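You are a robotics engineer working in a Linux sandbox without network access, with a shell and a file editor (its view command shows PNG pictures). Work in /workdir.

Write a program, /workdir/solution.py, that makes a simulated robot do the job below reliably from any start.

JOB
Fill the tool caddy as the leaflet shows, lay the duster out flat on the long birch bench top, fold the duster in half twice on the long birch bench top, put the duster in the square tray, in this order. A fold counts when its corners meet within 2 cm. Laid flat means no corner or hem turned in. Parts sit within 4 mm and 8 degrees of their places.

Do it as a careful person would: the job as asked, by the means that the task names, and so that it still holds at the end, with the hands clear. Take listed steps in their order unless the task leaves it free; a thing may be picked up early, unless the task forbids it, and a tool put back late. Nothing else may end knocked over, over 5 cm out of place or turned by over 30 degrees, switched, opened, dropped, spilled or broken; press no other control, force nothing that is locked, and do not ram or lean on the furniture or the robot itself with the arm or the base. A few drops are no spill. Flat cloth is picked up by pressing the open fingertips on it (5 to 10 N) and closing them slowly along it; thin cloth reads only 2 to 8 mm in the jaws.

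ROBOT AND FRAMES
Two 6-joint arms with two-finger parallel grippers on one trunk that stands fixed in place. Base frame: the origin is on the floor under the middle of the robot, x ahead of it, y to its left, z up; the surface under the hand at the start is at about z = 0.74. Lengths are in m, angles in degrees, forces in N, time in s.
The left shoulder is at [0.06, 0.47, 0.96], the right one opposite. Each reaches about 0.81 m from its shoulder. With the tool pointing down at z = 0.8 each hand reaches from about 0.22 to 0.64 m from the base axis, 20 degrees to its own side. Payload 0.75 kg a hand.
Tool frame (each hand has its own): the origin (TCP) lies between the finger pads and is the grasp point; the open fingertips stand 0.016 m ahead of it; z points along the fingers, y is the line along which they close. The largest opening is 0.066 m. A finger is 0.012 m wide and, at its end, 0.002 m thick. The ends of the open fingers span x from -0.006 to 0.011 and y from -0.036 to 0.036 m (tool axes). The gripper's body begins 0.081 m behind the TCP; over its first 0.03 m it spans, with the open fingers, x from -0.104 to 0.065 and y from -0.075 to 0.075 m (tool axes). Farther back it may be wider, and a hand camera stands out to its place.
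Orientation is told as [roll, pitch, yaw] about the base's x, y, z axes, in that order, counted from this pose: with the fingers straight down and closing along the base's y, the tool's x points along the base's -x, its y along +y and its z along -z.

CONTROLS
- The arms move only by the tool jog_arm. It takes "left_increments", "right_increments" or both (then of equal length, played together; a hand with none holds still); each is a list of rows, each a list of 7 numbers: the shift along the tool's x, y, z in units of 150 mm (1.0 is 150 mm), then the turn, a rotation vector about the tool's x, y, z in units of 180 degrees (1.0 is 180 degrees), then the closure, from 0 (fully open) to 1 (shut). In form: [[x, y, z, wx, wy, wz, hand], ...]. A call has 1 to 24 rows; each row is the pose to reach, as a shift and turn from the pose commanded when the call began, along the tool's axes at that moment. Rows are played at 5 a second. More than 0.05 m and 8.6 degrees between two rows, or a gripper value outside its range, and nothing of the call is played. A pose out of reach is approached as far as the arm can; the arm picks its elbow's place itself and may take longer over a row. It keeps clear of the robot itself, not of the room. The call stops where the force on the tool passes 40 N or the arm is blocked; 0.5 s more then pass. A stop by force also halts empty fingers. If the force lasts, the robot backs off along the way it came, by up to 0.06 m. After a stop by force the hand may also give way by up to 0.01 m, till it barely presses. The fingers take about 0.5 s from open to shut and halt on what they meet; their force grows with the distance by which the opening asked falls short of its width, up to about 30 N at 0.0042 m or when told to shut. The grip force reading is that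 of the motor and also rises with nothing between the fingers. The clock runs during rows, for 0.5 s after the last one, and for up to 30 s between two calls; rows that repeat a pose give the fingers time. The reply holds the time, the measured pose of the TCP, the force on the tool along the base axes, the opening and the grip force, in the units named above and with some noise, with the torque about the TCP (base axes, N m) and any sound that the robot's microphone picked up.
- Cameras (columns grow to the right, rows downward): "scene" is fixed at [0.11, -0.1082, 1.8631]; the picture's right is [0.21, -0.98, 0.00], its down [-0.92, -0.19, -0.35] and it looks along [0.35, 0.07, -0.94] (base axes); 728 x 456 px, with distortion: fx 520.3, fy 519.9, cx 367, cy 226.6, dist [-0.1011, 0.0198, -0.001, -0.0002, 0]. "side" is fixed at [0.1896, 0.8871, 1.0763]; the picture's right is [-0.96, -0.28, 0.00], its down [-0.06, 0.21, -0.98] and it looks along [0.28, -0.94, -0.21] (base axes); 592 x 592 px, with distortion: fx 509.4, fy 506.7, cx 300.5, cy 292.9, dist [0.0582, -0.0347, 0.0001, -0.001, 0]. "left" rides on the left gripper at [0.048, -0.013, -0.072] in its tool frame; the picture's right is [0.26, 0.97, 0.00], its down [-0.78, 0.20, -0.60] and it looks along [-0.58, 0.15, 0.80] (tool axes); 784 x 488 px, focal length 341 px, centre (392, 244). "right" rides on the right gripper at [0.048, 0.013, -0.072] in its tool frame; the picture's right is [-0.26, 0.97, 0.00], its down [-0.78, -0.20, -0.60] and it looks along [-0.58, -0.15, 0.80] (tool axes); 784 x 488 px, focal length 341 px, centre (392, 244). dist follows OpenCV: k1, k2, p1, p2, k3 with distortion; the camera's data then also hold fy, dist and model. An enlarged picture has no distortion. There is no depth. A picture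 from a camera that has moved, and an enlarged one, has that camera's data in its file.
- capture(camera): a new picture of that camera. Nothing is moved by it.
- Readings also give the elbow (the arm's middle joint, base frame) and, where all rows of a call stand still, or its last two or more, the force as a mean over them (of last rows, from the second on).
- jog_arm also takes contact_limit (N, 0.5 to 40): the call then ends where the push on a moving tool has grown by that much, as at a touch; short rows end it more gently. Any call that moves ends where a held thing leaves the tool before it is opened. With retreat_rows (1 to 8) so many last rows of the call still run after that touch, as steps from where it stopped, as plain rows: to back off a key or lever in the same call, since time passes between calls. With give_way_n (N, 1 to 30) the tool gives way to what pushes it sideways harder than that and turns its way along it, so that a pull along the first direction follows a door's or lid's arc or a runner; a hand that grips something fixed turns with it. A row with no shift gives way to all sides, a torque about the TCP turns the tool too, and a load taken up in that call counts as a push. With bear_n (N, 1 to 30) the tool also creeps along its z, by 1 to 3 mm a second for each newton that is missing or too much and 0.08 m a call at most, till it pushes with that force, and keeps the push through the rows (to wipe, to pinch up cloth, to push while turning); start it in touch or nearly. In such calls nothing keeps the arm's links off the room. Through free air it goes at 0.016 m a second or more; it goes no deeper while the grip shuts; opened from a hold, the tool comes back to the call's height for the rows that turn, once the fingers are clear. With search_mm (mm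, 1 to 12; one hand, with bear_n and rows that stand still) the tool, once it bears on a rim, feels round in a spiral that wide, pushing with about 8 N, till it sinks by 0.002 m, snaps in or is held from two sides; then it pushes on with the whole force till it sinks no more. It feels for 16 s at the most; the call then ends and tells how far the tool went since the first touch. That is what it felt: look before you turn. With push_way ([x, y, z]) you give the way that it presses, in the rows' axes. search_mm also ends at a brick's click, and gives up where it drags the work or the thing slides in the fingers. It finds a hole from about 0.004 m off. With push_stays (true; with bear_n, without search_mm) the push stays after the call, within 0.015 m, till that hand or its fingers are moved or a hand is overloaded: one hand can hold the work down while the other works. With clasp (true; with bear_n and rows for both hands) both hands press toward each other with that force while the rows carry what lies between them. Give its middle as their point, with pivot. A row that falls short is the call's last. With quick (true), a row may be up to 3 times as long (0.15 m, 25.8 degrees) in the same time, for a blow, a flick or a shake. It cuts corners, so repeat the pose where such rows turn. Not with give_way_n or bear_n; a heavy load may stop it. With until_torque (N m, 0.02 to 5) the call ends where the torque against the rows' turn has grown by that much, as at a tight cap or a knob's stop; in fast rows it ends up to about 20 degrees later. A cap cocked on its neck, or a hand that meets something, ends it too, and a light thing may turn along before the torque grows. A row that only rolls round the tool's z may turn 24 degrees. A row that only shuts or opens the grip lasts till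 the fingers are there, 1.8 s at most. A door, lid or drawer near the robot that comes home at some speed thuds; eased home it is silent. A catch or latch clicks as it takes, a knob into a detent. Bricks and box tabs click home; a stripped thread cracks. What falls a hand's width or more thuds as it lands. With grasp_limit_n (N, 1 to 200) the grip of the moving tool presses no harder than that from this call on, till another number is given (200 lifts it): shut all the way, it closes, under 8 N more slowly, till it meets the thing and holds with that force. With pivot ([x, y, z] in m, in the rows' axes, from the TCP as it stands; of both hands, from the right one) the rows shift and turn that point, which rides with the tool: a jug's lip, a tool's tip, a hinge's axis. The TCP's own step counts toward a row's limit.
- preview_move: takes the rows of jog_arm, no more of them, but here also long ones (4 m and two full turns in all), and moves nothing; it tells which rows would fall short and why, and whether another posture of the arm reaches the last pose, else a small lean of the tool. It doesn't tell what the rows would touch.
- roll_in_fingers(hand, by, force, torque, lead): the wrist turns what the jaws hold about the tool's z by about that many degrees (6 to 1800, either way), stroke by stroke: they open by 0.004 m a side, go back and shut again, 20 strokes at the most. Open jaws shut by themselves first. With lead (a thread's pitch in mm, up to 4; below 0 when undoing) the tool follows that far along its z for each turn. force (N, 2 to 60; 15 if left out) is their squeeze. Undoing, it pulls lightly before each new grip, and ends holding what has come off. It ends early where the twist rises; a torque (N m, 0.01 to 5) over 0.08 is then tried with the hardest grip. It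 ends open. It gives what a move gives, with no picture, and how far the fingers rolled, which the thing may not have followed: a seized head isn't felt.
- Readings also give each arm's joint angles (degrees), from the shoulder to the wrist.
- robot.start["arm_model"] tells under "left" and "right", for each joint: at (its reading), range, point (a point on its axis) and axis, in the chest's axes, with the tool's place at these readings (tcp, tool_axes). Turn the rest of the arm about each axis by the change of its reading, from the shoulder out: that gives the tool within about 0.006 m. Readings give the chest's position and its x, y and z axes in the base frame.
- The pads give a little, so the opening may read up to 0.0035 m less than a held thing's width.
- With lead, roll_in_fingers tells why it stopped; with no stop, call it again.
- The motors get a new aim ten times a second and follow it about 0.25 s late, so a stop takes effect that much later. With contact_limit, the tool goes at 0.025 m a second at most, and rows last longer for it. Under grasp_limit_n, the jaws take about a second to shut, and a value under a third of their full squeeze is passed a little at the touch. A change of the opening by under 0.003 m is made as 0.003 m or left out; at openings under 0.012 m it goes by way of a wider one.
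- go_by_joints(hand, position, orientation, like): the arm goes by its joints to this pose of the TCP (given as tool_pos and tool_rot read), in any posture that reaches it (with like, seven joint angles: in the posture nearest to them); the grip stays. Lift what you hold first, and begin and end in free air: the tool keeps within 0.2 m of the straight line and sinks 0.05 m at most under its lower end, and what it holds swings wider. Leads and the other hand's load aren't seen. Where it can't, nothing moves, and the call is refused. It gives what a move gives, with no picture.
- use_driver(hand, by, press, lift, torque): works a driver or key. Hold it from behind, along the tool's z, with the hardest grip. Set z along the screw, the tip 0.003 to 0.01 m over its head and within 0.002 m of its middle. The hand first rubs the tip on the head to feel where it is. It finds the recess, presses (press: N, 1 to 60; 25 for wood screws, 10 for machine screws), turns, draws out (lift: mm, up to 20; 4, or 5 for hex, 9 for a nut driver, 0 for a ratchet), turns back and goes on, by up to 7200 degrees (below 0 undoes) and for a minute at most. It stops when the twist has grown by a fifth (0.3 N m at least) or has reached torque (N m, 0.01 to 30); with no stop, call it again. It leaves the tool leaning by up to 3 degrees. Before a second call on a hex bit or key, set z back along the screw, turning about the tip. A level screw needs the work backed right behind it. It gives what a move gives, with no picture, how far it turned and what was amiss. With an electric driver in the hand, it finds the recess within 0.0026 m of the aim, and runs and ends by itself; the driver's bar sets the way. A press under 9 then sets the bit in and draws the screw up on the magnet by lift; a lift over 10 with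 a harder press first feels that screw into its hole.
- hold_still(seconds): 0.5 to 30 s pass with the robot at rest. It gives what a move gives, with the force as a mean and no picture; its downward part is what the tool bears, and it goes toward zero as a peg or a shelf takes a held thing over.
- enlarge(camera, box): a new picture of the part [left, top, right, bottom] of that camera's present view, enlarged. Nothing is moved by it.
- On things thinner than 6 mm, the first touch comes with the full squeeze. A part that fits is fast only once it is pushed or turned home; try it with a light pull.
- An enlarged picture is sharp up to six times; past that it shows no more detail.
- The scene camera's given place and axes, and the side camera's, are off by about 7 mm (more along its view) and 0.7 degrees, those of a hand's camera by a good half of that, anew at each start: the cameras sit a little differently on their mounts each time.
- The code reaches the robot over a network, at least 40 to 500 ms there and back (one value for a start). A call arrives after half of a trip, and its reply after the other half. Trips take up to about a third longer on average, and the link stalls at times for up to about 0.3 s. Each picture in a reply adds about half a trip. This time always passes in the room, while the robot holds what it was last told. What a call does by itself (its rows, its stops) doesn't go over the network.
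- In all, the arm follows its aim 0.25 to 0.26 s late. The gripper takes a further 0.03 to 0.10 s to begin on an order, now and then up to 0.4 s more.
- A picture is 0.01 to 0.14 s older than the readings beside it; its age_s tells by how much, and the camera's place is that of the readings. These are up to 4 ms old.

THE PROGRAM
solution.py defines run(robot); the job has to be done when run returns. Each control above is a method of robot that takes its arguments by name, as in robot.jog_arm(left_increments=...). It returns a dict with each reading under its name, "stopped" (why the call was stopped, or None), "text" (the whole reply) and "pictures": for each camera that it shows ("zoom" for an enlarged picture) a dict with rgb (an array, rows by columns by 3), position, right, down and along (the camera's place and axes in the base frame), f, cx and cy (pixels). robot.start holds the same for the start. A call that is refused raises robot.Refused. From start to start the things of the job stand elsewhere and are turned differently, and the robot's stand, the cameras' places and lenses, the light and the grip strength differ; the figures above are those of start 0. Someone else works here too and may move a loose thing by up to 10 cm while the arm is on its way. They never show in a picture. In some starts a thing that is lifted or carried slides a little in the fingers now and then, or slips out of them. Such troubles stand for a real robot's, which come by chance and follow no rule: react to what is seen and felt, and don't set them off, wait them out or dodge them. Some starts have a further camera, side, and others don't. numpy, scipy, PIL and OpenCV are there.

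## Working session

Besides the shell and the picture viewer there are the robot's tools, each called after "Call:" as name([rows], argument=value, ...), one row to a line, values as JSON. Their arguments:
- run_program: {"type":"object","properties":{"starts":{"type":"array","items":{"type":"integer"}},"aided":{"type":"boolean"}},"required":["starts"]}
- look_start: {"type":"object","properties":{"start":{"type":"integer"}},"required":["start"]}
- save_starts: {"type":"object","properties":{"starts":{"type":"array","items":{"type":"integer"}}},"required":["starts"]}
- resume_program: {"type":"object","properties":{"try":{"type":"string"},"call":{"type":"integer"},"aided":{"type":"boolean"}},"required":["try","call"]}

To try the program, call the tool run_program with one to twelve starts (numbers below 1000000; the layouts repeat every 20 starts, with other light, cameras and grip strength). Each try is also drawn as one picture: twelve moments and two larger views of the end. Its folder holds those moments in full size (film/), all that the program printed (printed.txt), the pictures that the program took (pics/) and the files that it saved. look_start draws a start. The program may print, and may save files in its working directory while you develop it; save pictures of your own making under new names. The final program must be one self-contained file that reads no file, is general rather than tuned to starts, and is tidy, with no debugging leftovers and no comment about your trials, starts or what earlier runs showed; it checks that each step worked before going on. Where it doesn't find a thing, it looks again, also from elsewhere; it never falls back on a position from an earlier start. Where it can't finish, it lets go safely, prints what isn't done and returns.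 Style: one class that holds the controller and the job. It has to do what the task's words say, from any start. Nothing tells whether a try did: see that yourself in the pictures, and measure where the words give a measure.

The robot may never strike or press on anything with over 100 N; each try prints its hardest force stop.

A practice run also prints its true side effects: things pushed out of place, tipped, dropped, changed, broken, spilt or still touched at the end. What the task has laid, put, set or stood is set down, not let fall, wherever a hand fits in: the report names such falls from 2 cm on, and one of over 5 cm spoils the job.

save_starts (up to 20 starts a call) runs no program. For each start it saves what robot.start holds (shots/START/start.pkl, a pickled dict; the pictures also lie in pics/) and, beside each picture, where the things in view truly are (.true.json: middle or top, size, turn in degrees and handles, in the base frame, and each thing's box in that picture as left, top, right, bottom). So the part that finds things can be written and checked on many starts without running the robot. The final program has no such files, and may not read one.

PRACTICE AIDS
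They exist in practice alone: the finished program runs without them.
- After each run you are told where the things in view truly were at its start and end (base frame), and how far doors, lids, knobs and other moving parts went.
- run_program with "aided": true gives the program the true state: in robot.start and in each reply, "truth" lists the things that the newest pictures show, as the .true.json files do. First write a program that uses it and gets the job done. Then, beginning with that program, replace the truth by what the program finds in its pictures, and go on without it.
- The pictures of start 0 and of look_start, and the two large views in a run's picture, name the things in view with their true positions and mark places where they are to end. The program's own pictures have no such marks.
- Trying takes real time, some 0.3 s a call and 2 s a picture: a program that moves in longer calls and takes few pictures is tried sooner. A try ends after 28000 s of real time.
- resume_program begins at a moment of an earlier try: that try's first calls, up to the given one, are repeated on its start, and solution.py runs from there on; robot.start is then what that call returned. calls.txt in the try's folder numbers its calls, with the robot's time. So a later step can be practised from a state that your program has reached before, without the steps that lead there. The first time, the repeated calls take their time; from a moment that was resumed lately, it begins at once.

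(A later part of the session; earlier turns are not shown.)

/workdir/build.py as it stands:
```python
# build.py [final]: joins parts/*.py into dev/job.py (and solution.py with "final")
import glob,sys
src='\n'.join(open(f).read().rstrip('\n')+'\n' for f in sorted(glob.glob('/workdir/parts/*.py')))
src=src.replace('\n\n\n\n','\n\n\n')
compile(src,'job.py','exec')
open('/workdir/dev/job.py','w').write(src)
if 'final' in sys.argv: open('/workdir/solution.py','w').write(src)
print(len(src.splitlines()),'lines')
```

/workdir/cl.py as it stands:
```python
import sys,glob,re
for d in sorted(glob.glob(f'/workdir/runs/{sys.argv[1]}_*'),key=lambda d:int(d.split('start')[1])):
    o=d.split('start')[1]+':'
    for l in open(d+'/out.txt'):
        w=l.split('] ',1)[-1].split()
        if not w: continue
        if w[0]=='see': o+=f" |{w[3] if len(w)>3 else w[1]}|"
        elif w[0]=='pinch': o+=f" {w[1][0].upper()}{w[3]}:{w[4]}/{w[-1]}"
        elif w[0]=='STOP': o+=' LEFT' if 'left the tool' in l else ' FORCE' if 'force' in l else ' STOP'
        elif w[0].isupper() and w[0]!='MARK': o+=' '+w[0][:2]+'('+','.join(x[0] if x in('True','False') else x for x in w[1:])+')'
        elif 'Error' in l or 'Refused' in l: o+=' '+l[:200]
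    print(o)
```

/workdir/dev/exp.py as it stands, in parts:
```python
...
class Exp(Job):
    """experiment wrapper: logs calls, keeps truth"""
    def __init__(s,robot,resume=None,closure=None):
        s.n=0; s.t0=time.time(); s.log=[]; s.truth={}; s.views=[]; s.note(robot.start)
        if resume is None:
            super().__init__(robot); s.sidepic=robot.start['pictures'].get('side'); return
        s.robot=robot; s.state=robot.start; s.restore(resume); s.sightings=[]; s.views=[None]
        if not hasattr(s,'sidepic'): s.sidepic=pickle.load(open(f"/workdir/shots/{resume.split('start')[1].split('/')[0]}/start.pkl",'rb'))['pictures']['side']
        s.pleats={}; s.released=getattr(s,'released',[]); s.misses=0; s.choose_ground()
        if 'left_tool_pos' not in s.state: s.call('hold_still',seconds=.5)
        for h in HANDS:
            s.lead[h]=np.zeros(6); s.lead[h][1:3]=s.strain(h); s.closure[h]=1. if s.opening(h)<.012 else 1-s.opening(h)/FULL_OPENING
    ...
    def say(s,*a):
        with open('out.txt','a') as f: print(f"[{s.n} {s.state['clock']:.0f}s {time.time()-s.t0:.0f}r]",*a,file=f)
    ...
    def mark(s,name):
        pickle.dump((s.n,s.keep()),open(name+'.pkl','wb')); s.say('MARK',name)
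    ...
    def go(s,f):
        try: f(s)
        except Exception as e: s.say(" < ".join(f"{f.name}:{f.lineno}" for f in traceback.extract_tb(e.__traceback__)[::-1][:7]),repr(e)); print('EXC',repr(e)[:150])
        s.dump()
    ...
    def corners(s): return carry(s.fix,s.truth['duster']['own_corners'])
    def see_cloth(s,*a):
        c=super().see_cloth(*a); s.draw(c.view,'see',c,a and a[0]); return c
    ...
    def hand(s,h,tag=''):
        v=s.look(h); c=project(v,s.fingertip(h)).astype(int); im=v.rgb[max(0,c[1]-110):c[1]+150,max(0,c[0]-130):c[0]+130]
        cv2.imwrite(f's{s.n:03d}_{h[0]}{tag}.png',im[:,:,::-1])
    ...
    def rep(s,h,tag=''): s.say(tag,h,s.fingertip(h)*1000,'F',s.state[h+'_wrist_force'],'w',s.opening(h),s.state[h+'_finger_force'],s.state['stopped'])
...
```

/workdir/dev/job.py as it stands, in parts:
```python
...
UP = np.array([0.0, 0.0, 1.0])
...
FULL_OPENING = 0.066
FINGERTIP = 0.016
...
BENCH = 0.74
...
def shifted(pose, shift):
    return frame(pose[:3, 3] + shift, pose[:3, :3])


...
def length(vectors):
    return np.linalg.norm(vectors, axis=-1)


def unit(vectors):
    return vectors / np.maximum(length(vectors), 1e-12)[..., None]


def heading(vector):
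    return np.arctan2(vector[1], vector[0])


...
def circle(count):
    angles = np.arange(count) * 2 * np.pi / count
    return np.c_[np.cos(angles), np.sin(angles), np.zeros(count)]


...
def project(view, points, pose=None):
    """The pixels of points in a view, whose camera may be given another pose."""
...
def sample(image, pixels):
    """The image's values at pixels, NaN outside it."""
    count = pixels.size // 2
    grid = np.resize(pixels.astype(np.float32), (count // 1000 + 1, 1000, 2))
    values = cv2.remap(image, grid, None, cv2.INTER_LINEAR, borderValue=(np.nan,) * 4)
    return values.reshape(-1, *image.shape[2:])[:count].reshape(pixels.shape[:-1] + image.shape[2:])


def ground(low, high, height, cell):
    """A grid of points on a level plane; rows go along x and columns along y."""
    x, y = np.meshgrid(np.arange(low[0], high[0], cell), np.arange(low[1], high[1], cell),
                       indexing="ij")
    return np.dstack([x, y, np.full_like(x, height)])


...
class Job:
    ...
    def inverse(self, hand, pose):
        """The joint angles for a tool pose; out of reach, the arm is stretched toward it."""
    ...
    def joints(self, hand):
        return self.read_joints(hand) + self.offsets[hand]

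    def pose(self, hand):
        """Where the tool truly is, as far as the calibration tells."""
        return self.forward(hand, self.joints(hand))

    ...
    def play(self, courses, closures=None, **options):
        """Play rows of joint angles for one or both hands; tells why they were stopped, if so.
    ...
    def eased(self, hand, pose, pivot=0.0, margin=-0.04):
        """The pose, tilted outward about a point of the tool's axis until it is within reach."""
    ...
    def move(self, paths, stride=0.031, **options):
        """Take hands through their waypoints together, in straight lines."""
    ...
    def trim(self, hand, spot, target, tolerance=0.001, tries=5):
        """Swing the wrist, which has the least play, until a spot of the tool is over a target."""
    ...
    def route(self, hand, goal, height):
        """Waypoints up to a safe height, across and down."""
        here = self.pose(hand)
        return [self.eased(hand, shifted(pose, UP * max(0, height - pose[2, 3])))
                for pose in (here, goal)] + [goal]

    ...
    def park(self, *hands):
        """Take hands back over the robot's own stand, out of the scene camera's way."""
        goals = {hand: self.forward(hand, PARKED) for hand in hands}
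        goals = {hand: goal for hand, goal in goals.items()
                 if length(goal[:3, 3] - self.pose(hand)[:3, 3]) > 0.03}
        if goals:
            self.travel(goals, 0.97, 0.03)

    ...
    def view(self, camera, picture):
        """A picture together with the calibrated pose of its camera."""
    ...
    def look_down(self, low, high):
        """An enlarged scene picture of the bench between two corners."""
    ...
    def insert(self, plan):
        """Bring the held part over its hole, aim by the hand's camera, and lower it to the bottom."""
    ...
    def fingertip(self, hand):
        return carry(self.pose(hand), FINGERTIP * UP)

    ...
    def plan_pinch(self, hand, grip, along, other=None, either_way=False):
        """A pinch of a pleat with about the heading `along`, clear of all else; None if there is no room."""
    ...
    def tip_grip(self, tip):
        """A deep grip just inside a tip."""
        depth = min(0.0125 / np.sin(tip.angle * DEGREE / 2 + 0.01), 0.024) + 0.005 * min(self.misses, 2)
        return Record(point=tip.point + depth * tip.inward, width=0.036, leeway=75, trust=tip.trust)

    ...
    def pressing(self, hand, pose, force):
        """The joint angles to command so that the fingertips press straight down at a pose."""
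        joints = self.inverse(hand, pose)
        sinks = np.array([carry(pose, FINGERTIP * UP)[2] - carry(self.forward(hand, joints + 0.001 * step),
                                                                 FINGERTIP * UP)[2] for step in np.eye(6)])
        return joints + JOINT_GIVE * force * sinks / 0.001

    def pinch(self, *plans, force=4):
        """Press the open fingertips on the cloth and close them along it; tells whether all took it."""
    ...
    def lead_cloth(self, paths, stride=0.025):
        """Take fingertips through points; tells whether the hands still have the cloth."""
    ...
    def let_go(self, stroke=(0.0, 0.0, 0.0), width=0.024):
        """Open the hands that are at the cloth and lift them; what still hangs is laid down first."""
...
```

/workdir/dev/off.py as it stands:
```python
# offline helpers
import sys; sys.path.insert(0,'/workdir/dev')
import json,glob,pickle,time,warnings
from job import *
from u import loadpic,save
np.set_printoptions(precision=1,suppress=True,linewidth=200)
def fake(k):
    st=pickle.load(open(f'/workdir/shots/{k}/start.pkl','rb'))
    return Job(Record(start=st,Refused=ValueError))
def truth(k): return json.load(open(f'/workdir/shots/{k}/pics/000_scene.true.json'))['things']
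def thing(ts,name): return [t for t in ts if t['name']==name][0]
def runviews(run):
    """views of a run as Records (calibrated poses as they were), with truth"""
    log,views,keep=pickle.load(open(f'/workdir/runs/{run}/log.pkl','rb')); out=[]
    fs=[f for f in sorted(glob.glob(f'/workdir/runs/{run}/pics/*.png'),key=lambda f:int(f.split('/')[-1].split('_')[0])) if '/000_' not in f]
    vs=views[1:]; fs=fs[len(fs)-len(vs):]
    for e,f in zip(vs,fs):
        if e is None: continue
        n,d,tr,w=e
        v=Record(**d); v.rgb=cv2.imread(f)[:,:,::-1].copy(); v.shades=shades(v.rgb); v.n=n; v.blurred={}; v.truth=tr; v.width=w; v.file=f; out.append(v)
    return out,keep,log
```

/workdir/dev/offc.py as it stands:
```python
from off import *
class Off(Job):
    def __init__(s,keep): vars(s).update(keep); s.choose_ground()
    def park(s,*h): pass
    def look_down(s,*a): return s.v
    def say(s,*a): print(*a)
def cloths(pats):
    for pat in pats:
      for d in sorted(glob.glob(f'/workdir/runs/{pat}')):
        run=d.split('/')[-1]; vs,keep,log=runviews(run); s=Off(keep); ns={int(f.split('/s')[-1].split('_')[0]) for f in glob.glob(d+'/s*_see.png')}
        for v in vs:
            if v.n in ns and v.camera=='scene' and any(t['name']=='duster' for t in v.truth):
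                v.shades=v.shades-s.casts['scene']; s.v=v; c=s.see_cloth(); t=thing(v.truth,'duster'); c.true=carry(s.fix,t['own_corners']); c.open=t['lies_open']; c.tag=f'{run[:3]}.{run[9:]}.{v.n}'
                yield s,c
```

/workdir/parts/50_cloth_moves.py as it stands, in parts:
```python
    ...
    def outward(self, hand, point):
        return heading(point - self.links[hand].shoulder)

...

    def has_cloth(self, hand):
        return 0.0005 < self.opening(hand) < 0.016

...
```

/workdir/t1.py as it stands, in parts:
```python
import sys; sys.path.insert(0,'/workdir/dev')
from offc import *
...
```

```bash
cd /workdir && python cl.py 029 && python grid.py 029 0.48 see "" :10
```

```text
0: |0.27| DR(0.9,0.7) R0:2/2.4 |0.42| SP(1.7,0.8,0.0) LEFT L0:31/1.8 R1:15/2.2 |0.81| FE(1.6,0.24) LEFT L0:16/1.6 R1:10/2.2 |0.82| |0.82| SP(2.1,0.3,0.8) LEFT L3:6/1.6 R2:20/0.0 |0.83| SP(2.9,0.9,0.8) LEFT L0:28/1.6 R1:17/1.8 |0.87| SP(1.7,0.9,0.8) L0:24/1.6 R1:16/1.8 |0.89| SP(1.8,0.9,0.9) L0:22/0.0 R1:19/1.8 |0.89| SP(2.0,0.7,0.9) LEFT L0:12/1.6 R1:13/1.8 |0.88| SP(1.7,0.7,0.9) LEFT L0:27/1.8 R1:13/1.8 |0.88|
1: |0.26| DR(0.5,0.4) R2:37/1.8 |0.46| DR(1.3,0.8) R0:28/2.4 |0.42| SP(1.6,0.8,0.0) LEFT L0:33/2.2 R1:35/2.2 |0.75| SP(1.6,0.8,0.7) LEFT L0:8/1.5 R3:9/1.5 |0.84| SP(1.6,0.8,0.3) LEFT L0:20/1.8 R3:14/1.5 |0.86| FE(2.8,0.16) L0:22/1.5 R3:24/1.5 |0.63| |0.54| SP(3.1,1.0,0.8) LEFT L1:17/2.0 R2:30/2.0 |0.84| FE(2.1,0.16) L1:28/1.5 R2:31/2.6 |0.6| |0.53| |0.5| SP(2.8,0.9,0.8) L1:120/0.0 R2:110/1.8 |0.5|
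4: |0.26| DR(1.1,0.9) R2:22/2.2 |0.4| SP(1.9,0.9,0.0) LEFT L2:26/2.2 R1:17/2.2 |0.8| DR(1.5,1.0) R0:21/2.2 |0.48| SP(2.0,1.0,0.0) L0:30/11.4 R3:37/2.3 |0.33| SP(1.8,1.0,0.0) L0:29/2.0 R1:35/2.3 |0.33| SP(1.5,1.0,0.0) LEFT L0:25/1.7 R1:40/2.3 |0.35| SP(1.5,1.0,0.0) L0:25/2.0 R1:48/2.3 |0.34| SP(1.7,1.0,0.0) L0:25/2.3 R1:34/2.3 |0.3| DR(1.3,1.0) R0:35/2.1 |0.36|
7: |0.27| DR(0.8,0.6) R2:34/1.9 |0.57| DR(1.3,1.0) R0:9/2.0 |0.39| SP(1.9,1.0,0.0) L0:29/1.7 R3:54/7.8 |0.72| SP(2.1,0.8,0.4) LEFT L3:8/1.7 R2:37/0.0 |0.76| SP(1.3,0.2,0.3) LEFT L0:10/2.2 R1:68/1.9 |0.75| SP(1.3,0.2,0.2) L0:38/1.9 R1:79/2.6 |0.8| SP(1.5,0.2,0.1) L0:22/1.7 R1:58/2.0 |0.8| SP(1.4,0.2,0.1) L0:21/1.5 R1:63/2.0 |0.8| FE(1.4,0.22) L0:20/1.4 R1:63/1.7 |0.73| |0.7| |0.74|
11: |0.24| DR(0.6,0.6) R2:27/1.7 |0.53| SP(1.6,0.6,0.0) L2:17/2.0 R1:25/2.3 |0.74| FE(2.5,0.18) L2:20/0.0 R1:27/2.0 |0.76| FE(2.4,0.16) L2:15/0.0 R1:21/2.0 |0.77| FE(2.9,0.16) LEFT L2:19/2.3 R1:22/8.1 LEFT |0.76| SP(1.8,1.0,0.2) LEFT L2:26/2.3 R1:29/2.3 |0.77| SP(1.3,1.0,0.2) L2:52/2.0 R1:13/1.7 |0.79| FE(1.9,0.18) L2:48/2.0 R1:15/2.0 |0.53| |0.48| SP(2.3,0.3,1.0) LEFT L3:16/1.7 R0:20/0.0 |0.48|
13: |0.27| DR(1.1,0.9) R2:46/2.0 |0.51| SP(2.0,0.9,0.7) L2:46/2.0 R1:13/0.3 |0.53| SP(1.8,0.9,0.0) L2:40/2.7 R1:10/4.0 |0.93| FE(2.8,0.2) L2:7/1.5 R1:15/1.8 |0.8| |0.72| |0.69| |0.63| SP(1.2,0.1,0.6) LEFT L3:28/1.5 R0:16/1.8 |0.88| SP(1.7,0.1,0.6) L3:14/8.8 R0:20/0.0 |0.87| SP(2.0,0.5,1.0) L3:31/2.5 R0:20/0.0 |0.85| SP(1.4,0.2,1.0) L3:33/1.8 R0:18/0.0 |0.86| SP(1.3,0.2,0.9) L3:17/1.8 R0:19/0.0 |0.87|
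14: |0.26| DR(0.7,0.6) R2:24/2.6 |0.5| SP(1.4,0.6,0.0) L2:24/2.6 R1:21/2.6 |0.65| SP(1.9,1.0,0.3) LEFT L3:6/1.6 R0:36/0.0 |0.68| SP(1.6,0.5,0.8) L3:11/1.3 R0:31/1.0 |0.94| DR(1.0,0.8) R0:29/2.1 |0.44| SP(1.8,0.8,0.0) LEFT L0:31/3.4 R1:29/1.8 |0.89| SP(1.7,0.8,0.5) FORCE L0:21/1.8 R1:10/1.8 |0.9| SP(1.8,0.8,0.5) LEFT L0:19/1.8 R1:18/1.8 |0.91| SP(1.9,0.8,0.8) L0:13/1.8 R1:13/1.8 |0.89|
19: |0.27| DR(0.9,0.6) R2:45/1.4 |0.37| SP(1.6,0.6,0.0) L2:30/2.0 R3:89/1.7 |0.58| SP(1.4,0.6,0.0) L2:24/2.4 R1:102/2.4 |0.55| SP(1.4,0.6,0.0) LEFT L2:29/2.4 R1:98/1.7 |0.6| SP(1.5,0.6,0.0) L2:17/3.7 R1:66/1.7 |0.72| SP(1.6,0.6,0.7) L2:7/0.0 R1:5/2.7 |0.74| SP(1.3,0.3,0.7) L2:30/2.0 R1:11/1.7 |0.92| DR(1.3,1.0) R0:25/2.4 |0.45| SP(1.7,1.0,0.0) L0:30/1.7 R3:17/2.7 |0.71|
(1696, 1870, 3)
```

View /workdir/v/a.png

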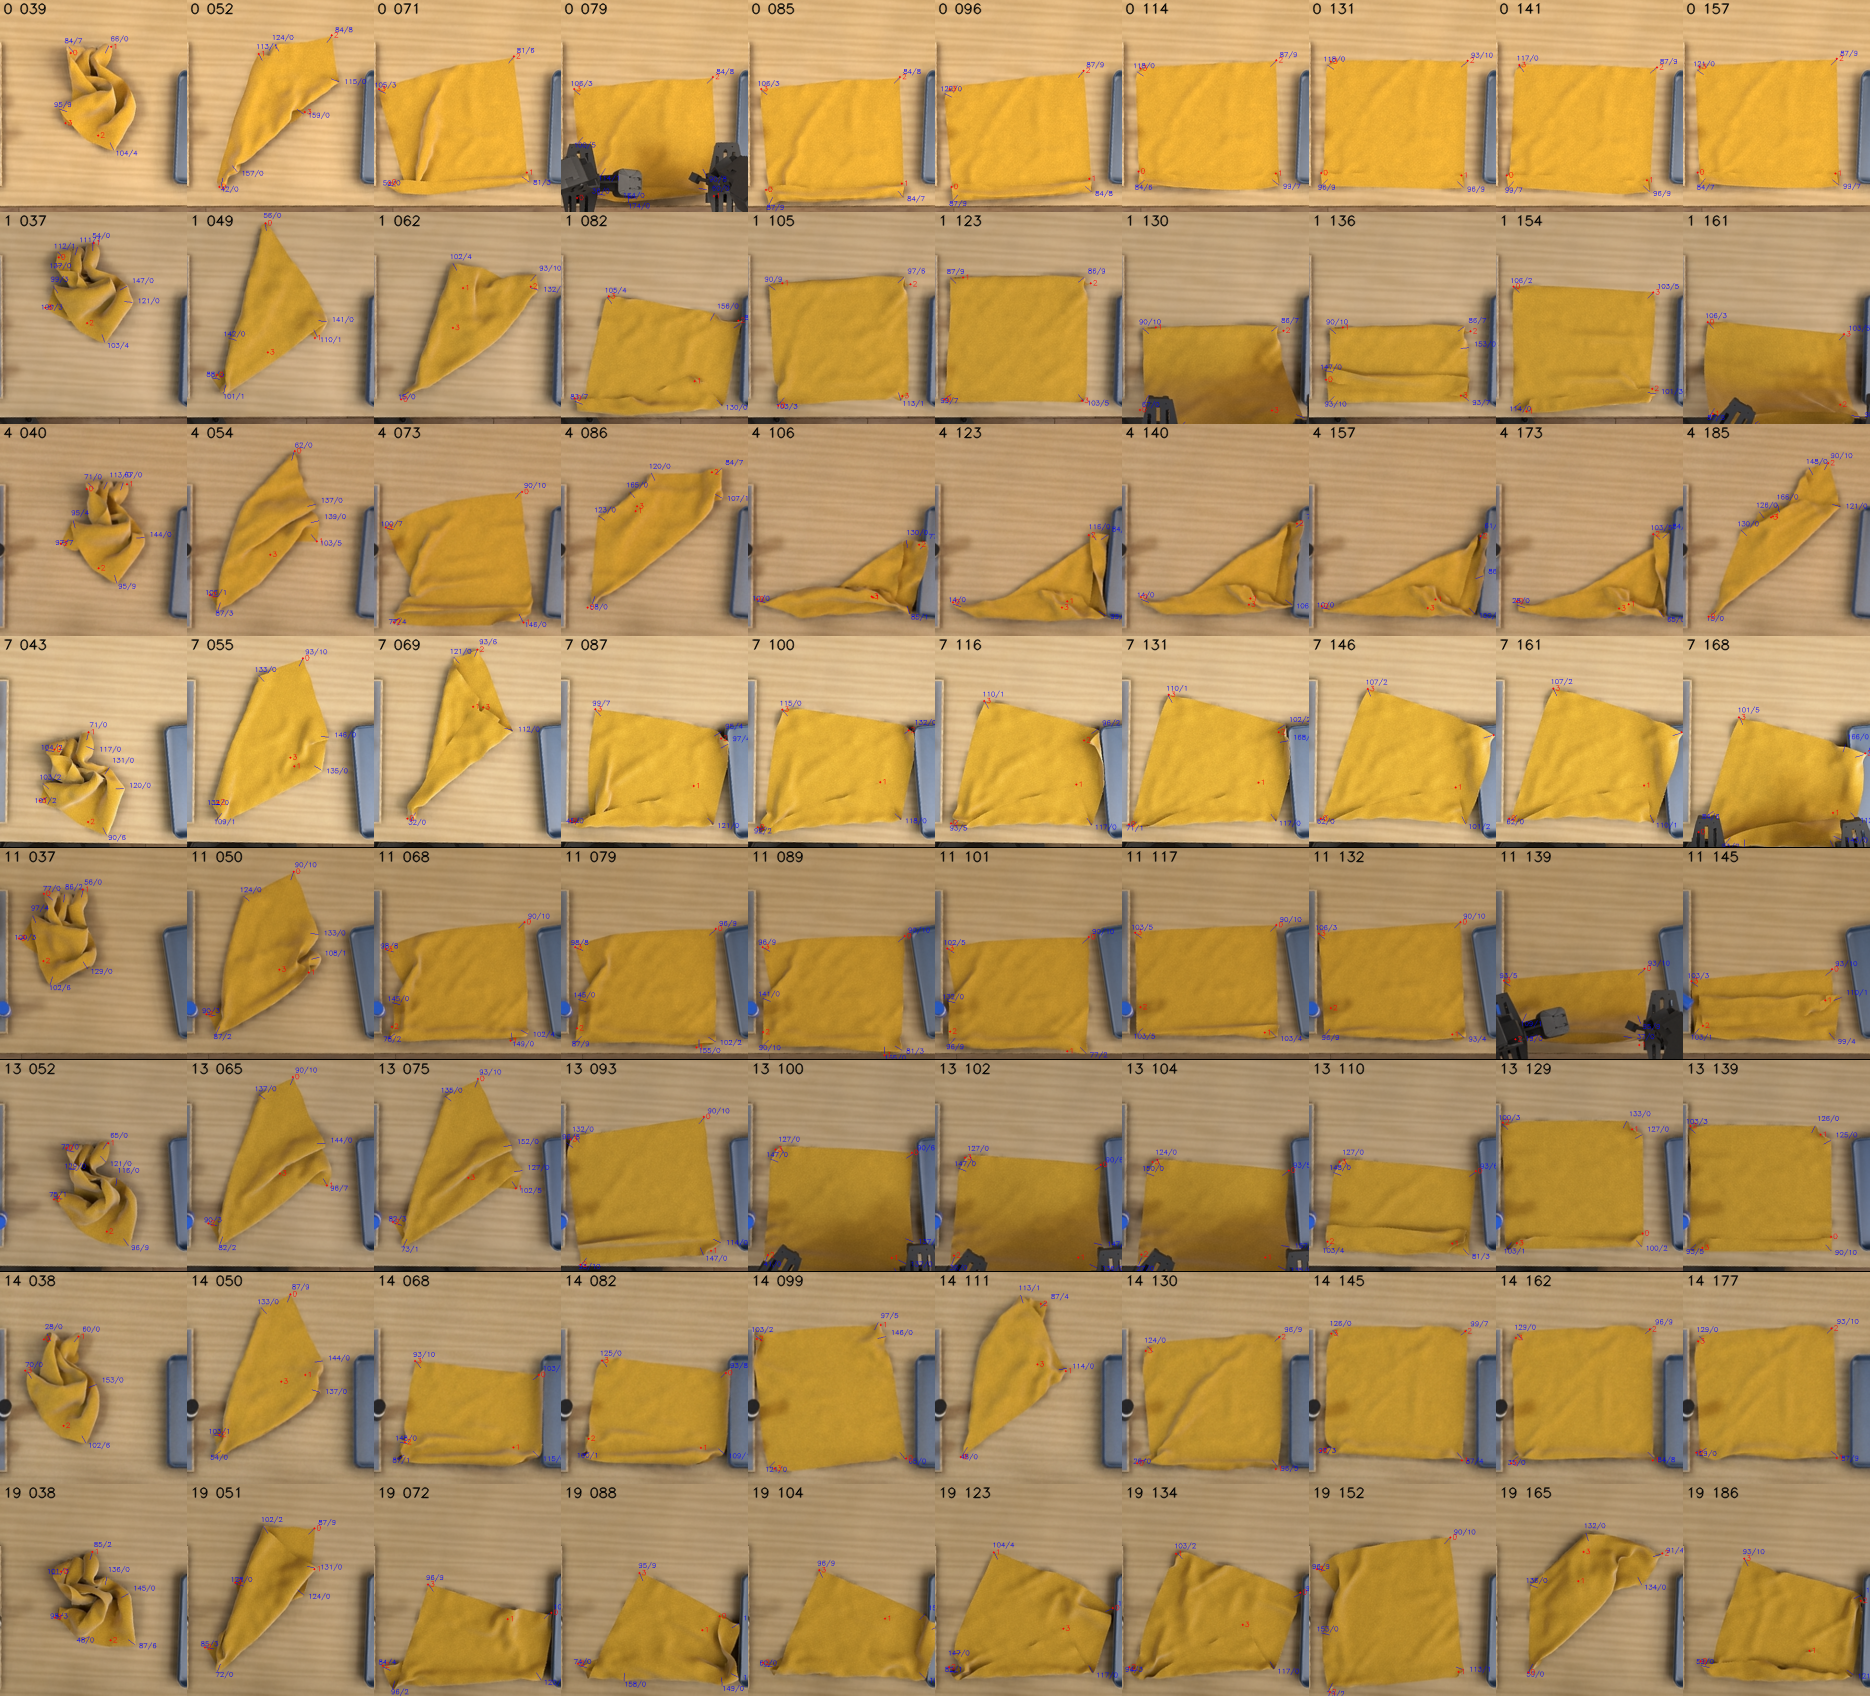

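```bash
cd /workdir && grep -h "see " runs/029_start0/out.txt | cut -c1-200 | tail -7; grep -h "see " runs/029_start14/out.txt | cut -c1-200 | tail -6; cat > t2.py <<'EOF'
import sys; sys.path.insert(0,'/workdir/dev')
from offc import *
want=sys.argv[1].split(',')
rows=[]
for pat in sorted({w.rsplit('.',1)[0] for w in want}):
  for s,c in cloths([pat.replace('.','_start')]):
    if c.tag not in want: continue
    r=[]
    for q in c.corners:
        g=ground(q[:2]-.045,q[:2]+.045,BENCH+.003,.0004)[::-1,::-1]
        t=np.ascontiguousarray(np.nan_to_num(sample(c.view.rgb.astype(np.float32),project(c.view,g))).astype(np.uint8))[:225,:225].copy()
        for i,p in enumerate(c.true):
            px=(int((g[0,0,1]-p[1])/.0004),int((g[0,0,0]-p[0])/.0004)); cv2.circle(t,px,2,(255,0,0),-1); cv2.putText(t,f'{i} z{(p[2]-BENCH)*1000:.0f}',px,0,.45,(255,0,0),1)
        cv2.putText(t,c.tag,(2,12),0,.4,(0,0,0),1); r.append(t)
    rows.append(np.hstack(r))
if len(rows)%2: rows.append(rows[0]*0)
M=np.hstack([np.vstack(rows[:len(rows)//2]),np.vstack(rows[len(rows)//2:])])
cv2.imwrite('v/a.png',M[:,:,::-1])
EOF
python t2.py 029.0.114,029.0.131,029.0.157,029.14.99,029.14.145,029.14.177,029.13.129,029.1.123
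```

```text
[85 186s 245r] see 0.8 open 0.82 top 0.764 [[4, 8, 1], [18, 291, 2], [240, 287, 1], [214, -2, 1]] quad [[-26, 15], [-9, 295], [239, 285], [212, -2]]
[96 224s 288r] see 0.81 open 0.83 top 0.759 [[10, 5, 2], [28, 292, 2], [252, 280, 1], [214, 1, 1]] quad [[-20, 9], [3, 298], [252, 278], [208, -6]]
[114 275s 364r] see 0.85 open 0.87 top 0.759 [[42, 5, 8], [39, 291, 8], [275, 292, 1], [257, 9, 1]] quad [[12, 8], [16, 298], [274, 290], [251, 3]]
[131 326s 434r] see 0.88 open 0.89 top 0.749 [[39, -4, 6], [35, 288, 7], [274, 301, 1], [271, 16, 1]] quad [[15, -3], [8, 290], [270, 302], [270, 15]]
[141 366s 482r] see 0.87 open 0.89 top 0.753 [[34, -7, 7], [25, 285, 9], [260, 306, 1], [264, 19, 1]] quad [[10, -4], [0, 289], [258, 305], [264, 20]]
[157 411s 544r] see 0.85 open 0.88 top 0.761 [[40, 1, 10], [39, 288, 9], [278, 291, 1], [260, 5, 1]] quad [[14, 8], [16, 296], [277, 289], [255, 1]]
[174 461s 619r] see 0.86 open 0.88 top 0.749 [[30, -3, 4], [37, 286, 8], [276, 288, 1], [254, 2, 1]] quad [[2, 2], [14, 294], [275, 286], [249, -3]]
[99 243s 330r] see 0.92 open 0.94 top 0.758 [[11, 301, 1], [289, 247, 1], [261, -11, 18], [-10, 27, 9]] quad [[-9, 17], [13, 300], [294, 242], [268, -13]]
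[111 283s 407r] see 0.42 open 0.44 top 0.769 [[14, 25, 4], [193, 244, 1], [334, 191, 1], [208, 185, 0]] quad [[20, 31], [198, 245], [351, 149], [38, 29]]
[130 331s 510r] see 0.86 open 0.89 top 0.76 [[2, 3, 6], [-11, 292, 5], [264, 298, 13], [235, 21, 11]] quad [[5, 6], [-6, 292], [266, 302], [247, 27]]
[145 375s 585r] see 0.88 open 0.9 top 0.756 [[28, -4, 1], [7, 290, 1], [276, 296, 13], [271, 17, 11]] quad [[30, 0], [10, 289], [278, 300], [280, 22]]
[162 427s 660r] see 0.89 open 0.91 top 0.756 [[2, 3, 5], [7, 298, 1], [280, 291, 13], [262, 12, 11]] quad [[5, 6], [15, 301], [284, 293], [268, 13]]
[177 473s 720r] see 0.87 open 0.89 top 0.757 [[24, -1, 1], [12, 292, 1], [282, 280, 13], [256, 2, 11]] quad [[15, 15], [17, 293], [285, 282], [264, 4]]
```

View /workdir/v/a.png

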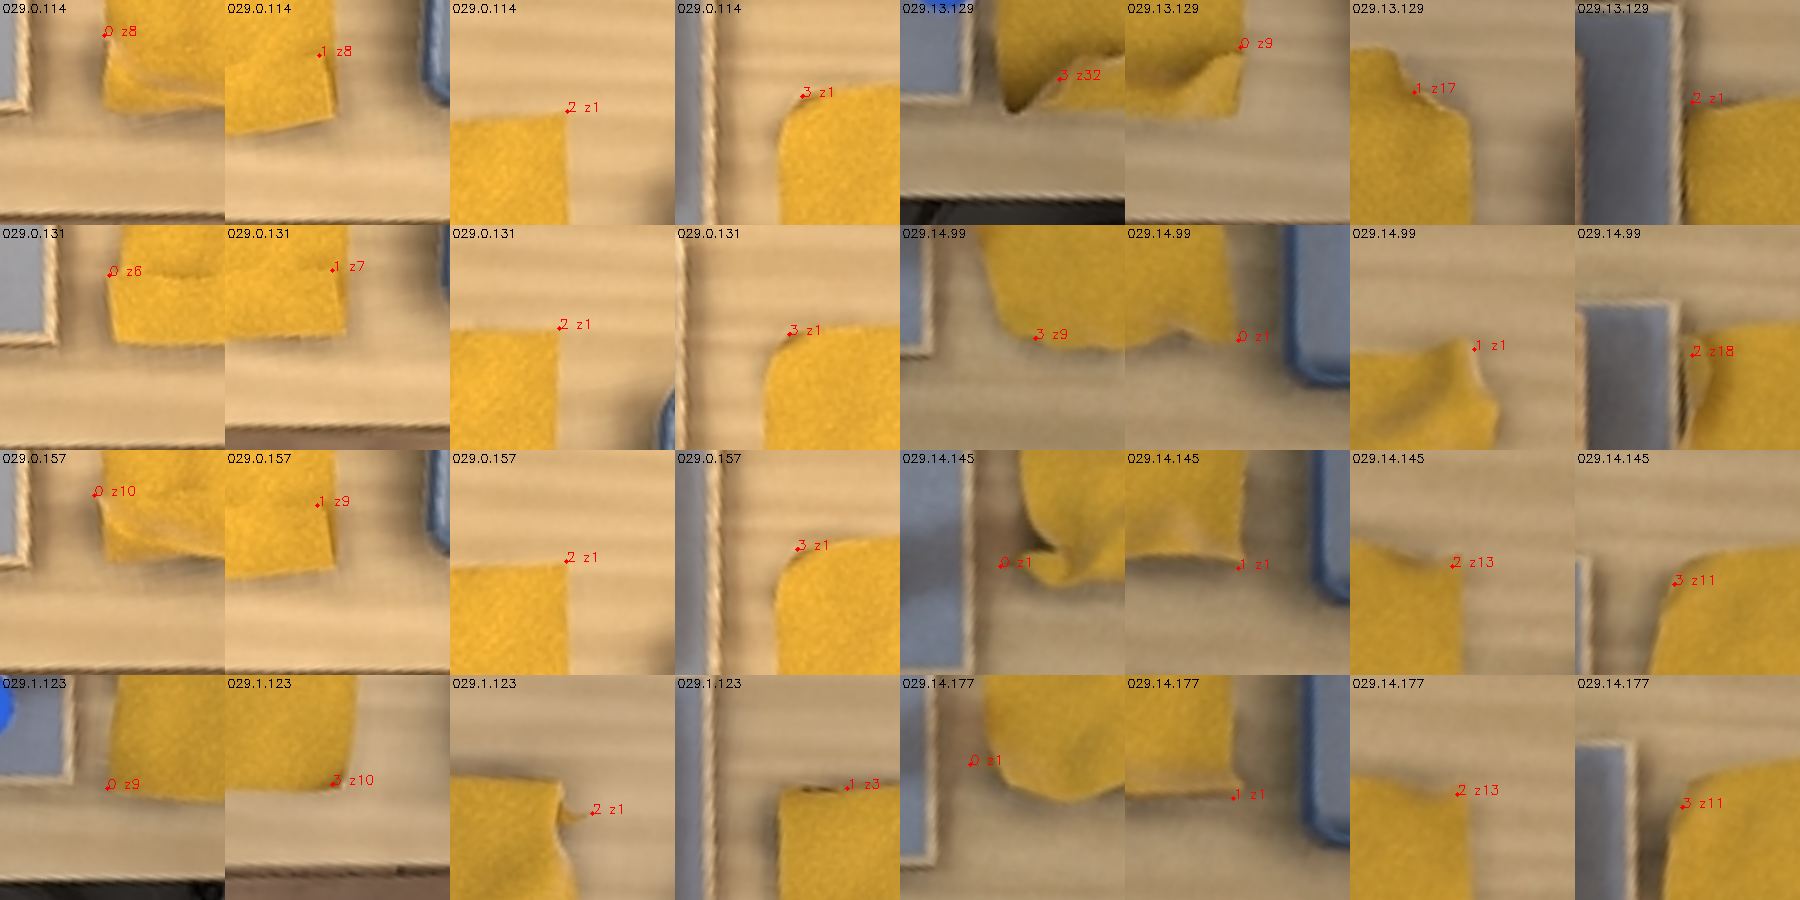

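```bash
cd /workdir && cat >> dev/exp.py <<'EOF'
def closeup(s,q,tag,size=.045):
    """scene close-up round a point, with true corners"""
    v=s.look_down(q[:2]-size-.01,q[:2]+size+.01); cell=size*2/225
    g=ground(q[:2]-size,q[:2]+size,BENCH+.003,cell)[::-1,::-1]
    t=np.ascontiguousarray(np.nan_to_num(sample(v.rgb.astype(np.float32),project(v,g))).astype(np.uint8))[:225,:225].copy()
    for i,p in enumerate(s.corners()):
        px=(int((g[0,0,1]-p[1])/cell),int((g[0,0,0]-p[0])/cell)); cv2.circle(t,px,2,(255,0,0),-1); cv2.putText(t,f'{i} z{(p[2]-BENCH)*1000:.0f}',px,0,.45,(255,0,0),1)
    cv2.imwrite(f's{s.n:03d}_c{tag}.png',t[:,:,::-1]); s.say('closeup',tag,((s.corners()-s.origin)*[1000,-1000,1000]).round().astype(int).tolist(),s.truth['duster']['lies_open'])
Exp.closeup=closeup
EOF
cat > solution.py <<'EOF'
import sys; sys.path.insert(0,'/workdir/dev')
from exp import *
def dab(s,h,point,along,force=3,stroke=None):
    p=s.plan_pinch(h,Record(point=point,width=.004,leeway=75,trust=0),along,either_way=True)
    s.closure[h]=1-.004/FULL_OPENING
    s.move({h:s.route(h,shifted(p.pose,.03*UP),.85)}); s.move({h:shifted(p.pose,.015*UP)},stride=.01); s.trim(h,FINGERTIP*UP,p.point,.0015,2)
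    low=shifted(s.pose(h),UP*(BENCH-s.fingertip(h)[2])); t,pr=s.inverse(h,low),s.pressing(h,low,force)
    rows=[*np.linspace(s.joints(h),t,3)[1:],*np.linspace(t,pr,3),pr,pr]
    if stroke is not None: rows+=[s.pressing(h,shifted(low,stroke*k/6),force) for k in range(1,7)]
    s.play({h:rows}); s.rep(h,'dab'); s.move({h:s.eased(h,shifted(s.pose(h),.05*UP))})
def main(s):
    c=s.see_cloth(); q=c.corners[2].copy(); s.closeup(c.corners[3],'three'); s.closeup(q,'before')
    tip=min(c.tips,key=lambda t:length(t.point-q))
    p=s.plan_pinch('right',s.tip_grip(tip),heading(tip.inward),either_way=True)
    s.pinch(p); s.lead_cloth({'right':[p.point+.03*UP,p.point+.008*UP]},.01); s.hand('right','held'); s.let_go(); s.park('right'); s.closeup(q,'released')
    tip=min(s.see_cloth().tips,key=lambda t:length(t.point-q))
    for d in (.025,.012,.003):
        dab(s,'right',tip.point+d*tip.inward,heading(tip.inward)+np.pi/2); s.hand('right','dab'); s.park('right'); s.closeup(q,'dabbed')
    tip=min(c.tips,key=lambda t:length(t.point-c.corners[3]))
    for d in (.02,.006):
        dab(s,'left',tip.point+d*tip.inward,-1.2); s.hand('left','dab'); s.park('left'); s.closeup(c.corners[3],'dab3')
def run(robot): Exp(robot,'/workdir/runs/022_start13/it4.pkl').go(main)
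EOF
```

```text
(no output)
```

Call:
resume_program(try="runs/022_start13", call=128, aided=true)

```text
start 13: the program ran to its end; ended at 481 s after 58 calls; force stops 0; side effects: none; picture: runs/030_start13/film.png
truly, at the start (base frame, m): parts tube middle [0.44, 0.104, 0.783], turned -70.0 degrees; parts tube middle [0.365, 0.061, 0.783], turned -9.0 degrees; parts tube middle [0.455, 0.221, 0.783], turned 105.0 degrees; parts tube middle [0.365, 0.106, 0.783], turned 90.0 degrees; gear oil dropper middle [0.34, 0.234, 0.789], turned 2.0 degrees; round pin punch middle [0.43, 0.18, 0.791], turned -90.0 degrees; duster middle [0.424, -0.133, 0.758], its own corners [[0.506, -0.075, 0.741], [0.517, -0.162, 0.748], [0.333, -0.16, 0.743], [0.399, -0.049, 0.741]], 27% lying open; long birch bench top top [0.67, -0.11, 0.74], turned -90.0 degrees; square tray top [0.425, -0.406, 0.744], turned -85.0 degrees; caddy board middle [0.45, 0.18, 0.744], turned -90.0 degrees; tool caddy middle [0.535, 0.18, 0.766], turned -90.0 degrees; square tray middle [0.425, -0.406, 0.752], turned -85.0 degrees
truly, at the end (base frame, m): parts tube middle [0.44, 0.104, 0.783], turned -70.0 degrees; parts tube middle [0.366, 0.06, 0.783], turned -10.0 degrees; parts tube middle [0.455, 0.221, 0.783], turned 105.0 degrees; parts tube middle [0.365, 0.106, 0.783], turned 90.0 degrees; gear oil dropper middle [0.34, 0.234, 0.789], turned 2.0 degrees; round pin punch middle [0.43, 0.18, 0.791], turned -90.0 degrees; duster middle [0.436, -0.114, 0.742], its own corners [[0.589, -0.258, 0.741], [0.302, -0.267, 0.744], [0.287, 0.028, 0.741], [0.523, 0.015, 0.741]], 94% lying open; long birch bench top top [0.67, -0.11, 0.74], turned -90.0 degrees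; square tray top [0.425, -0.406, 0.744], turned -85.0 degrees
```

```bash
cd /workdir && cut -c1-170 runs/030_start13/out.txt; cat > strip.py <<'EOF'
import sys,glob,cv2,numpy as np,os
# strip.py rundir cols size [pattern]: all sNNN pictures of a run, squeezed to size
d,cols,sz=sys.argv[1],int(sys.argv[2]),int(sys.argv[3]); pats=(sys.argv[4] if len(sys.argv)>4 else '').split(',')
fs=[f for r in d.split(',') for f in sorted(glob.glob(f'/workdir/runs/{r}/s[0-9]*.png'),key=lambda f:int(f.split('/s')[-1].split('_')[0])) if any(p in f.split('/')[-1] for p in pats)]
if len(sys.argv)>5: fs=fs[slice(*[int(x) if x else None for x in sys.argv[5].split(':')])]
M=np.zeros((-(-len(fs)//cols)*sz,cols*sz,3),np.uint8)
for i,f in enumerate(fs):
    im=cv2.imread(f); k=sz/max(im.shape); im=cv2.resize(im,None,fx=k,fy=k,interpolation=cv2.INTER_AREA)[:sz,:sz].copy()
    cv2.putText(im,f.split('start')[1].replace('/s',' ')[:-4],(3,13),0,.45,(0,0,0),1,cv2.LINE_AA); M[i//cols*sz:,i%cols*sz:][:im.shape[0],:im.shape[1]]=im
cv2.imwrite('/workdir/v/a.png',M)
EOF
python strip.py 030_start13 6 240
```

```text
[129 342s 1r] see 0.92 open 0.94 top 0.765 [[290, 290, 1], [-1, 293, 4], [-4, 2, 1], [234, 11, 1]] quad [[-1, 6], [-1, 296], [290, 289], [241, 0]]
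[130 342s 2r] closeup three [[290, 290, 1], [-1, 293, 4], [-4, 2, 1], [234, 11, 1]] 0.94
[131 342s 3r] closeup before [[290, 290, 1], [-1, 293, 4], [-4, 2, 1], [234, 11, 1]] 0.94
[136 363s 19r] pinch right corner 0 21 lean 0/180 w 1.8
[143 379s 34r] closeup released [[291, 292, 7], [12, 300, 4], [-4, 5, 1], [235, 21, 1]] 0.92
[144 379s 35r] see 0.89 open 0.92 top 0.763 [[291, 292, 7], [12, 300, 4], [-4, 5, 1], [235, 21, 1]] quad [[-4, 10], [13, 303], [289, 291], [249, 8]]
[148 391s 44r] dab right [ 568.2 -239.1  744. ] F [-8.0, -3.1, 13.1] w 0.0032 0.2 None
[152 399s 51r] closeup dabbed [[297, 293, 1], [10, 300, 4], [-4, 6, 1], [234, 21, 1]] 0.94
[156 410s 59r] dab right [ 575.9 -249.9  743.9] F [-0.8, -0.7, 10.8] w 0.0032 0.0 None
[160 418s 66r] closeup dabbed [[297, 293, 1], [10, 300, 4], [-4, 6, 1], [234, 21, 1]] 0.94
[164 430s 74r] dab right [ 582.2 -257.4  743.9] F [-1.2, 0.2, 12.8] w 0.0032 0.6 None
[168 438s 82r] closeup dabbed [[297, 293, 1], [10, 300, 4], [-4, 6, 1], [234, 21, 1]] 0.94
[173 451s 91r] dab left [523.   15.3 745. ] F [-7.2, 6.8, 10.3] w 0.0035 0.1 None
[177 459s 99r] closeup dab3 [[297, 293, 1], [9, 300, 4], [-3, 5, 1], [232, 20, 1]] 0.94
[182 472s 109r] dab left [531.9  27.  744. ] F [-6.5, 5.7, 14.9] w 0.0035 1.2 None
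[186 480s 117r] closeup dab3 [[297, 293, 1], [9, 300, 4], [-3, 5, 1], [233, 20, 1]] 0.94
```

View /workdir/v/a.png

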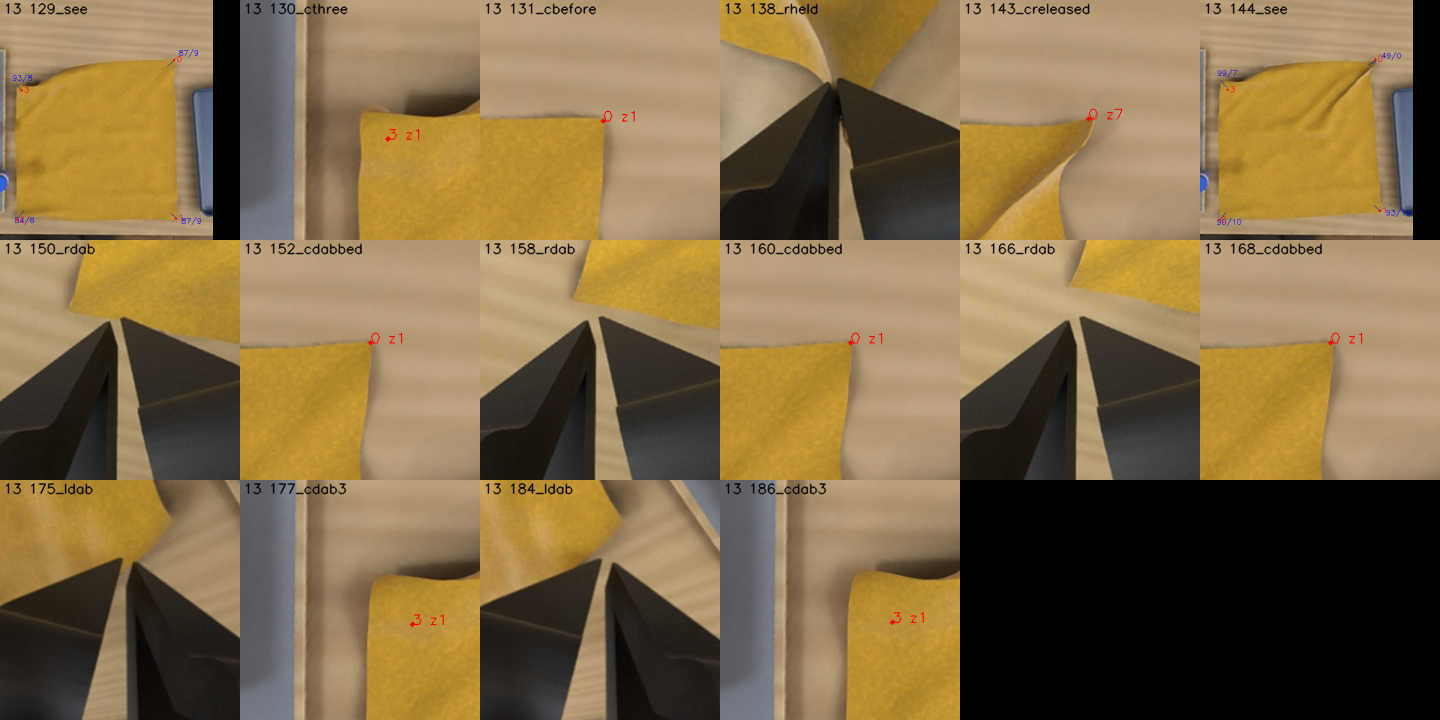

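```bash
cd /workdir && cat > t3.py <<'EOF'
import glob,re,numpy as np
for d in sorted(glob.glob('runs/02[1259]_*')):
    o=[]
    for l in open(d+'/out.txt'):
        m=re.search(r'see [\d.]+ open ([\d.]+) top ([\d.]+) (\[\[.*?\]\])',l)
        if m and float(m[1])>.77:
            C=np.array(eval(m[3])); a,b=C[2]-C[0],C[3]-C[1]; f='U' if a[0]*b[1]-a[1]*b[0]>0 else 'D'
            far=np.argsort(-C[:,0])[:2]; o.append(f+m[1][1:]+' '+','.join(f'{i}:{C[i,2]}' for i in sorted(far)))
    if o: print(d[5:],' | '.join(o))
EOF
python t3.py
```

```text
021_start19 U.8 0:1,3:10
022_start13 U.94 0:1,3:1
025_start0 D.86 0:6,3:3 | U.87 2:1,3:15 | U.86 2:1,3:15 | U.86 2:1,3:15
025_start13 U.8 1:1,2:3
025_start14 D.81 1:1,2:18 | D.8 1:1,2:16 | U.92 0:1,3:1
025_start19 D.81 2:1,3:1
025_start4 U.8 0:1,3:2 | D.78 2:2,3:1 | D.79 2:6,3:1
025_start7 U.81 0:1,3:1 | D.87 1:2,2:10 | D.87 1:2,2:10 | D.86 1:1,2:10 | D.86 1:1,2:10 | D.83 1:1,2:11
029_start0 D.81 2:1,3:1 | D.82 2:1,3:1 | D.82 2:1,3:1 | D.83 2:1,3:1 | D.87 2:1,3:1 | D.89 2:1,3:1 | D.89 2:1,3:1 | D.88 2:1,3:1 | D.88 2:1,3:1
029_start1 U.84 1:3,2:1 | U.86 1:3,2:1 | D.84 0:1,3:1
029_start11 U.79 0:1,3:1
029_start13 U.93 0:1,3:19 | U.8 0:1,3:19 | D.88 1:17,2:1 | D.87 1:17,2:1 | D.85 1:17,2:4 | D.86 1:17,2:4 | D.87 1:17,2:4
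029_start14 D.94 1:1,2:18 | D.89 2:13,3:11 | D.9 2:13,3:11 | D.91 2:13,3:11 | D.89 2:13,3:11
029_start19 U.92 0:1,3:2
029_start4 U.8 0:1,3:1
029_start7 D.8 2:44,3:1 | D.8 2:6,3:1 | D.8 2:11,3:1
```

```bash
cd /workdir && python - <<'EOF'
p='parts/50_cloth_moves.py'; s=open(p).read()
s=s.replace('''    def has_cloth(self, hand):''','''    def smooth(self, plan, outward, force=2):
        """Pin the cloth with one fingertip while the other one strokes it outward."""
        hand = plan.hand
        self.closure[hand] = 1 - 0.004 / FULL_OPENING
        pose = shifted(plan.pose, -outward * (plan.width - 0.004) / 2)
        self.move({hand: self.route(hand, shifted(pose, 0.05 * UP), 0.85)})
        self.move({hand: shifted(pose, 0.015 * UP)}, stride=0.015)
        low = shifted(self.pose(hand), UP * (BENCH - self.fingertip(hand)[2]))
        widths = np.linspace(0.004, plan.width, 10)
        strokes = [self.pressing(hand, shifted(low, outward * (width - 0.004) / 2), force) for width in widths]
        self.play({hand: [*np.linspace(self.joints(hand), strokes[0], 6)[1:], *strokes, strokes[-1]]},
                  {hand: 1 - np.r_[[0.004] * 6, widths] / FULL_OPENING})
        self.rep(hand, 'smoothed')
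        self.move({hand: self.eased(hand, shifted(self.pose(hand), 0.05 * UP))}, stride=0.015)

    def has_cloth(self, hand):''')
open(p,'w').write(s)
EOF
python build.py; grep -n "MARK" runs/029_start13/out.txt; cat > solution.py <<'EOF'
import sys; sys.path.insert(0,'/workdir/dev')
from exp import *
def main(s):
    c=s.see_cloth(); Q=c.corners.copy()
    for h,q,out,inside in [('right',Q[2]+(.008,-.008,0),unit(np.array([1.,-1,0])),.055),('right',Q[1]+(0,.015,0),np.array([-1.,0,0]),.04),('left',Q[0]+(0,-.02,0),np.array([-1.,0,0]),.04),('right',Q[:2].mean(0),np.array([-1.,0,0]),.04)]:
        s.closeup(q,'before')
        p=s.plan_pinch(h,Record(point=q+(.031-inside)*out,width=.066,leeway=15,trust=0),heading(out)+np.pi/2,either_way=True)
        if not p: s.say('no plan'); continue
        s.smooth(p,out); s.park(h); s.closeup(q,'after')
    s.see_cloth(); s.mark('sm')
def run(robot): Exp(robot,'/workdir/runs/029_start13/it5.pkl').go(main)
EOF
```

```text
1442 lines
2:[51 104s 81r] MARK cal
4:[52 104s 83r] MARK it0
8:[65 151s 154r] MARK it1
13:[75 183s 186r] MARK it2
21:[93 245s 294r] MARK it3
29:[110 292s 360r] MARK it4
37:[129 347s 431r] MARK it5
42:[139 385s 475r] MARK it6
47:[149 424s 515r] MARK it7
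52:[159 462s 564r] MARK it8
57:[169 496s 600r] MARK it9
```

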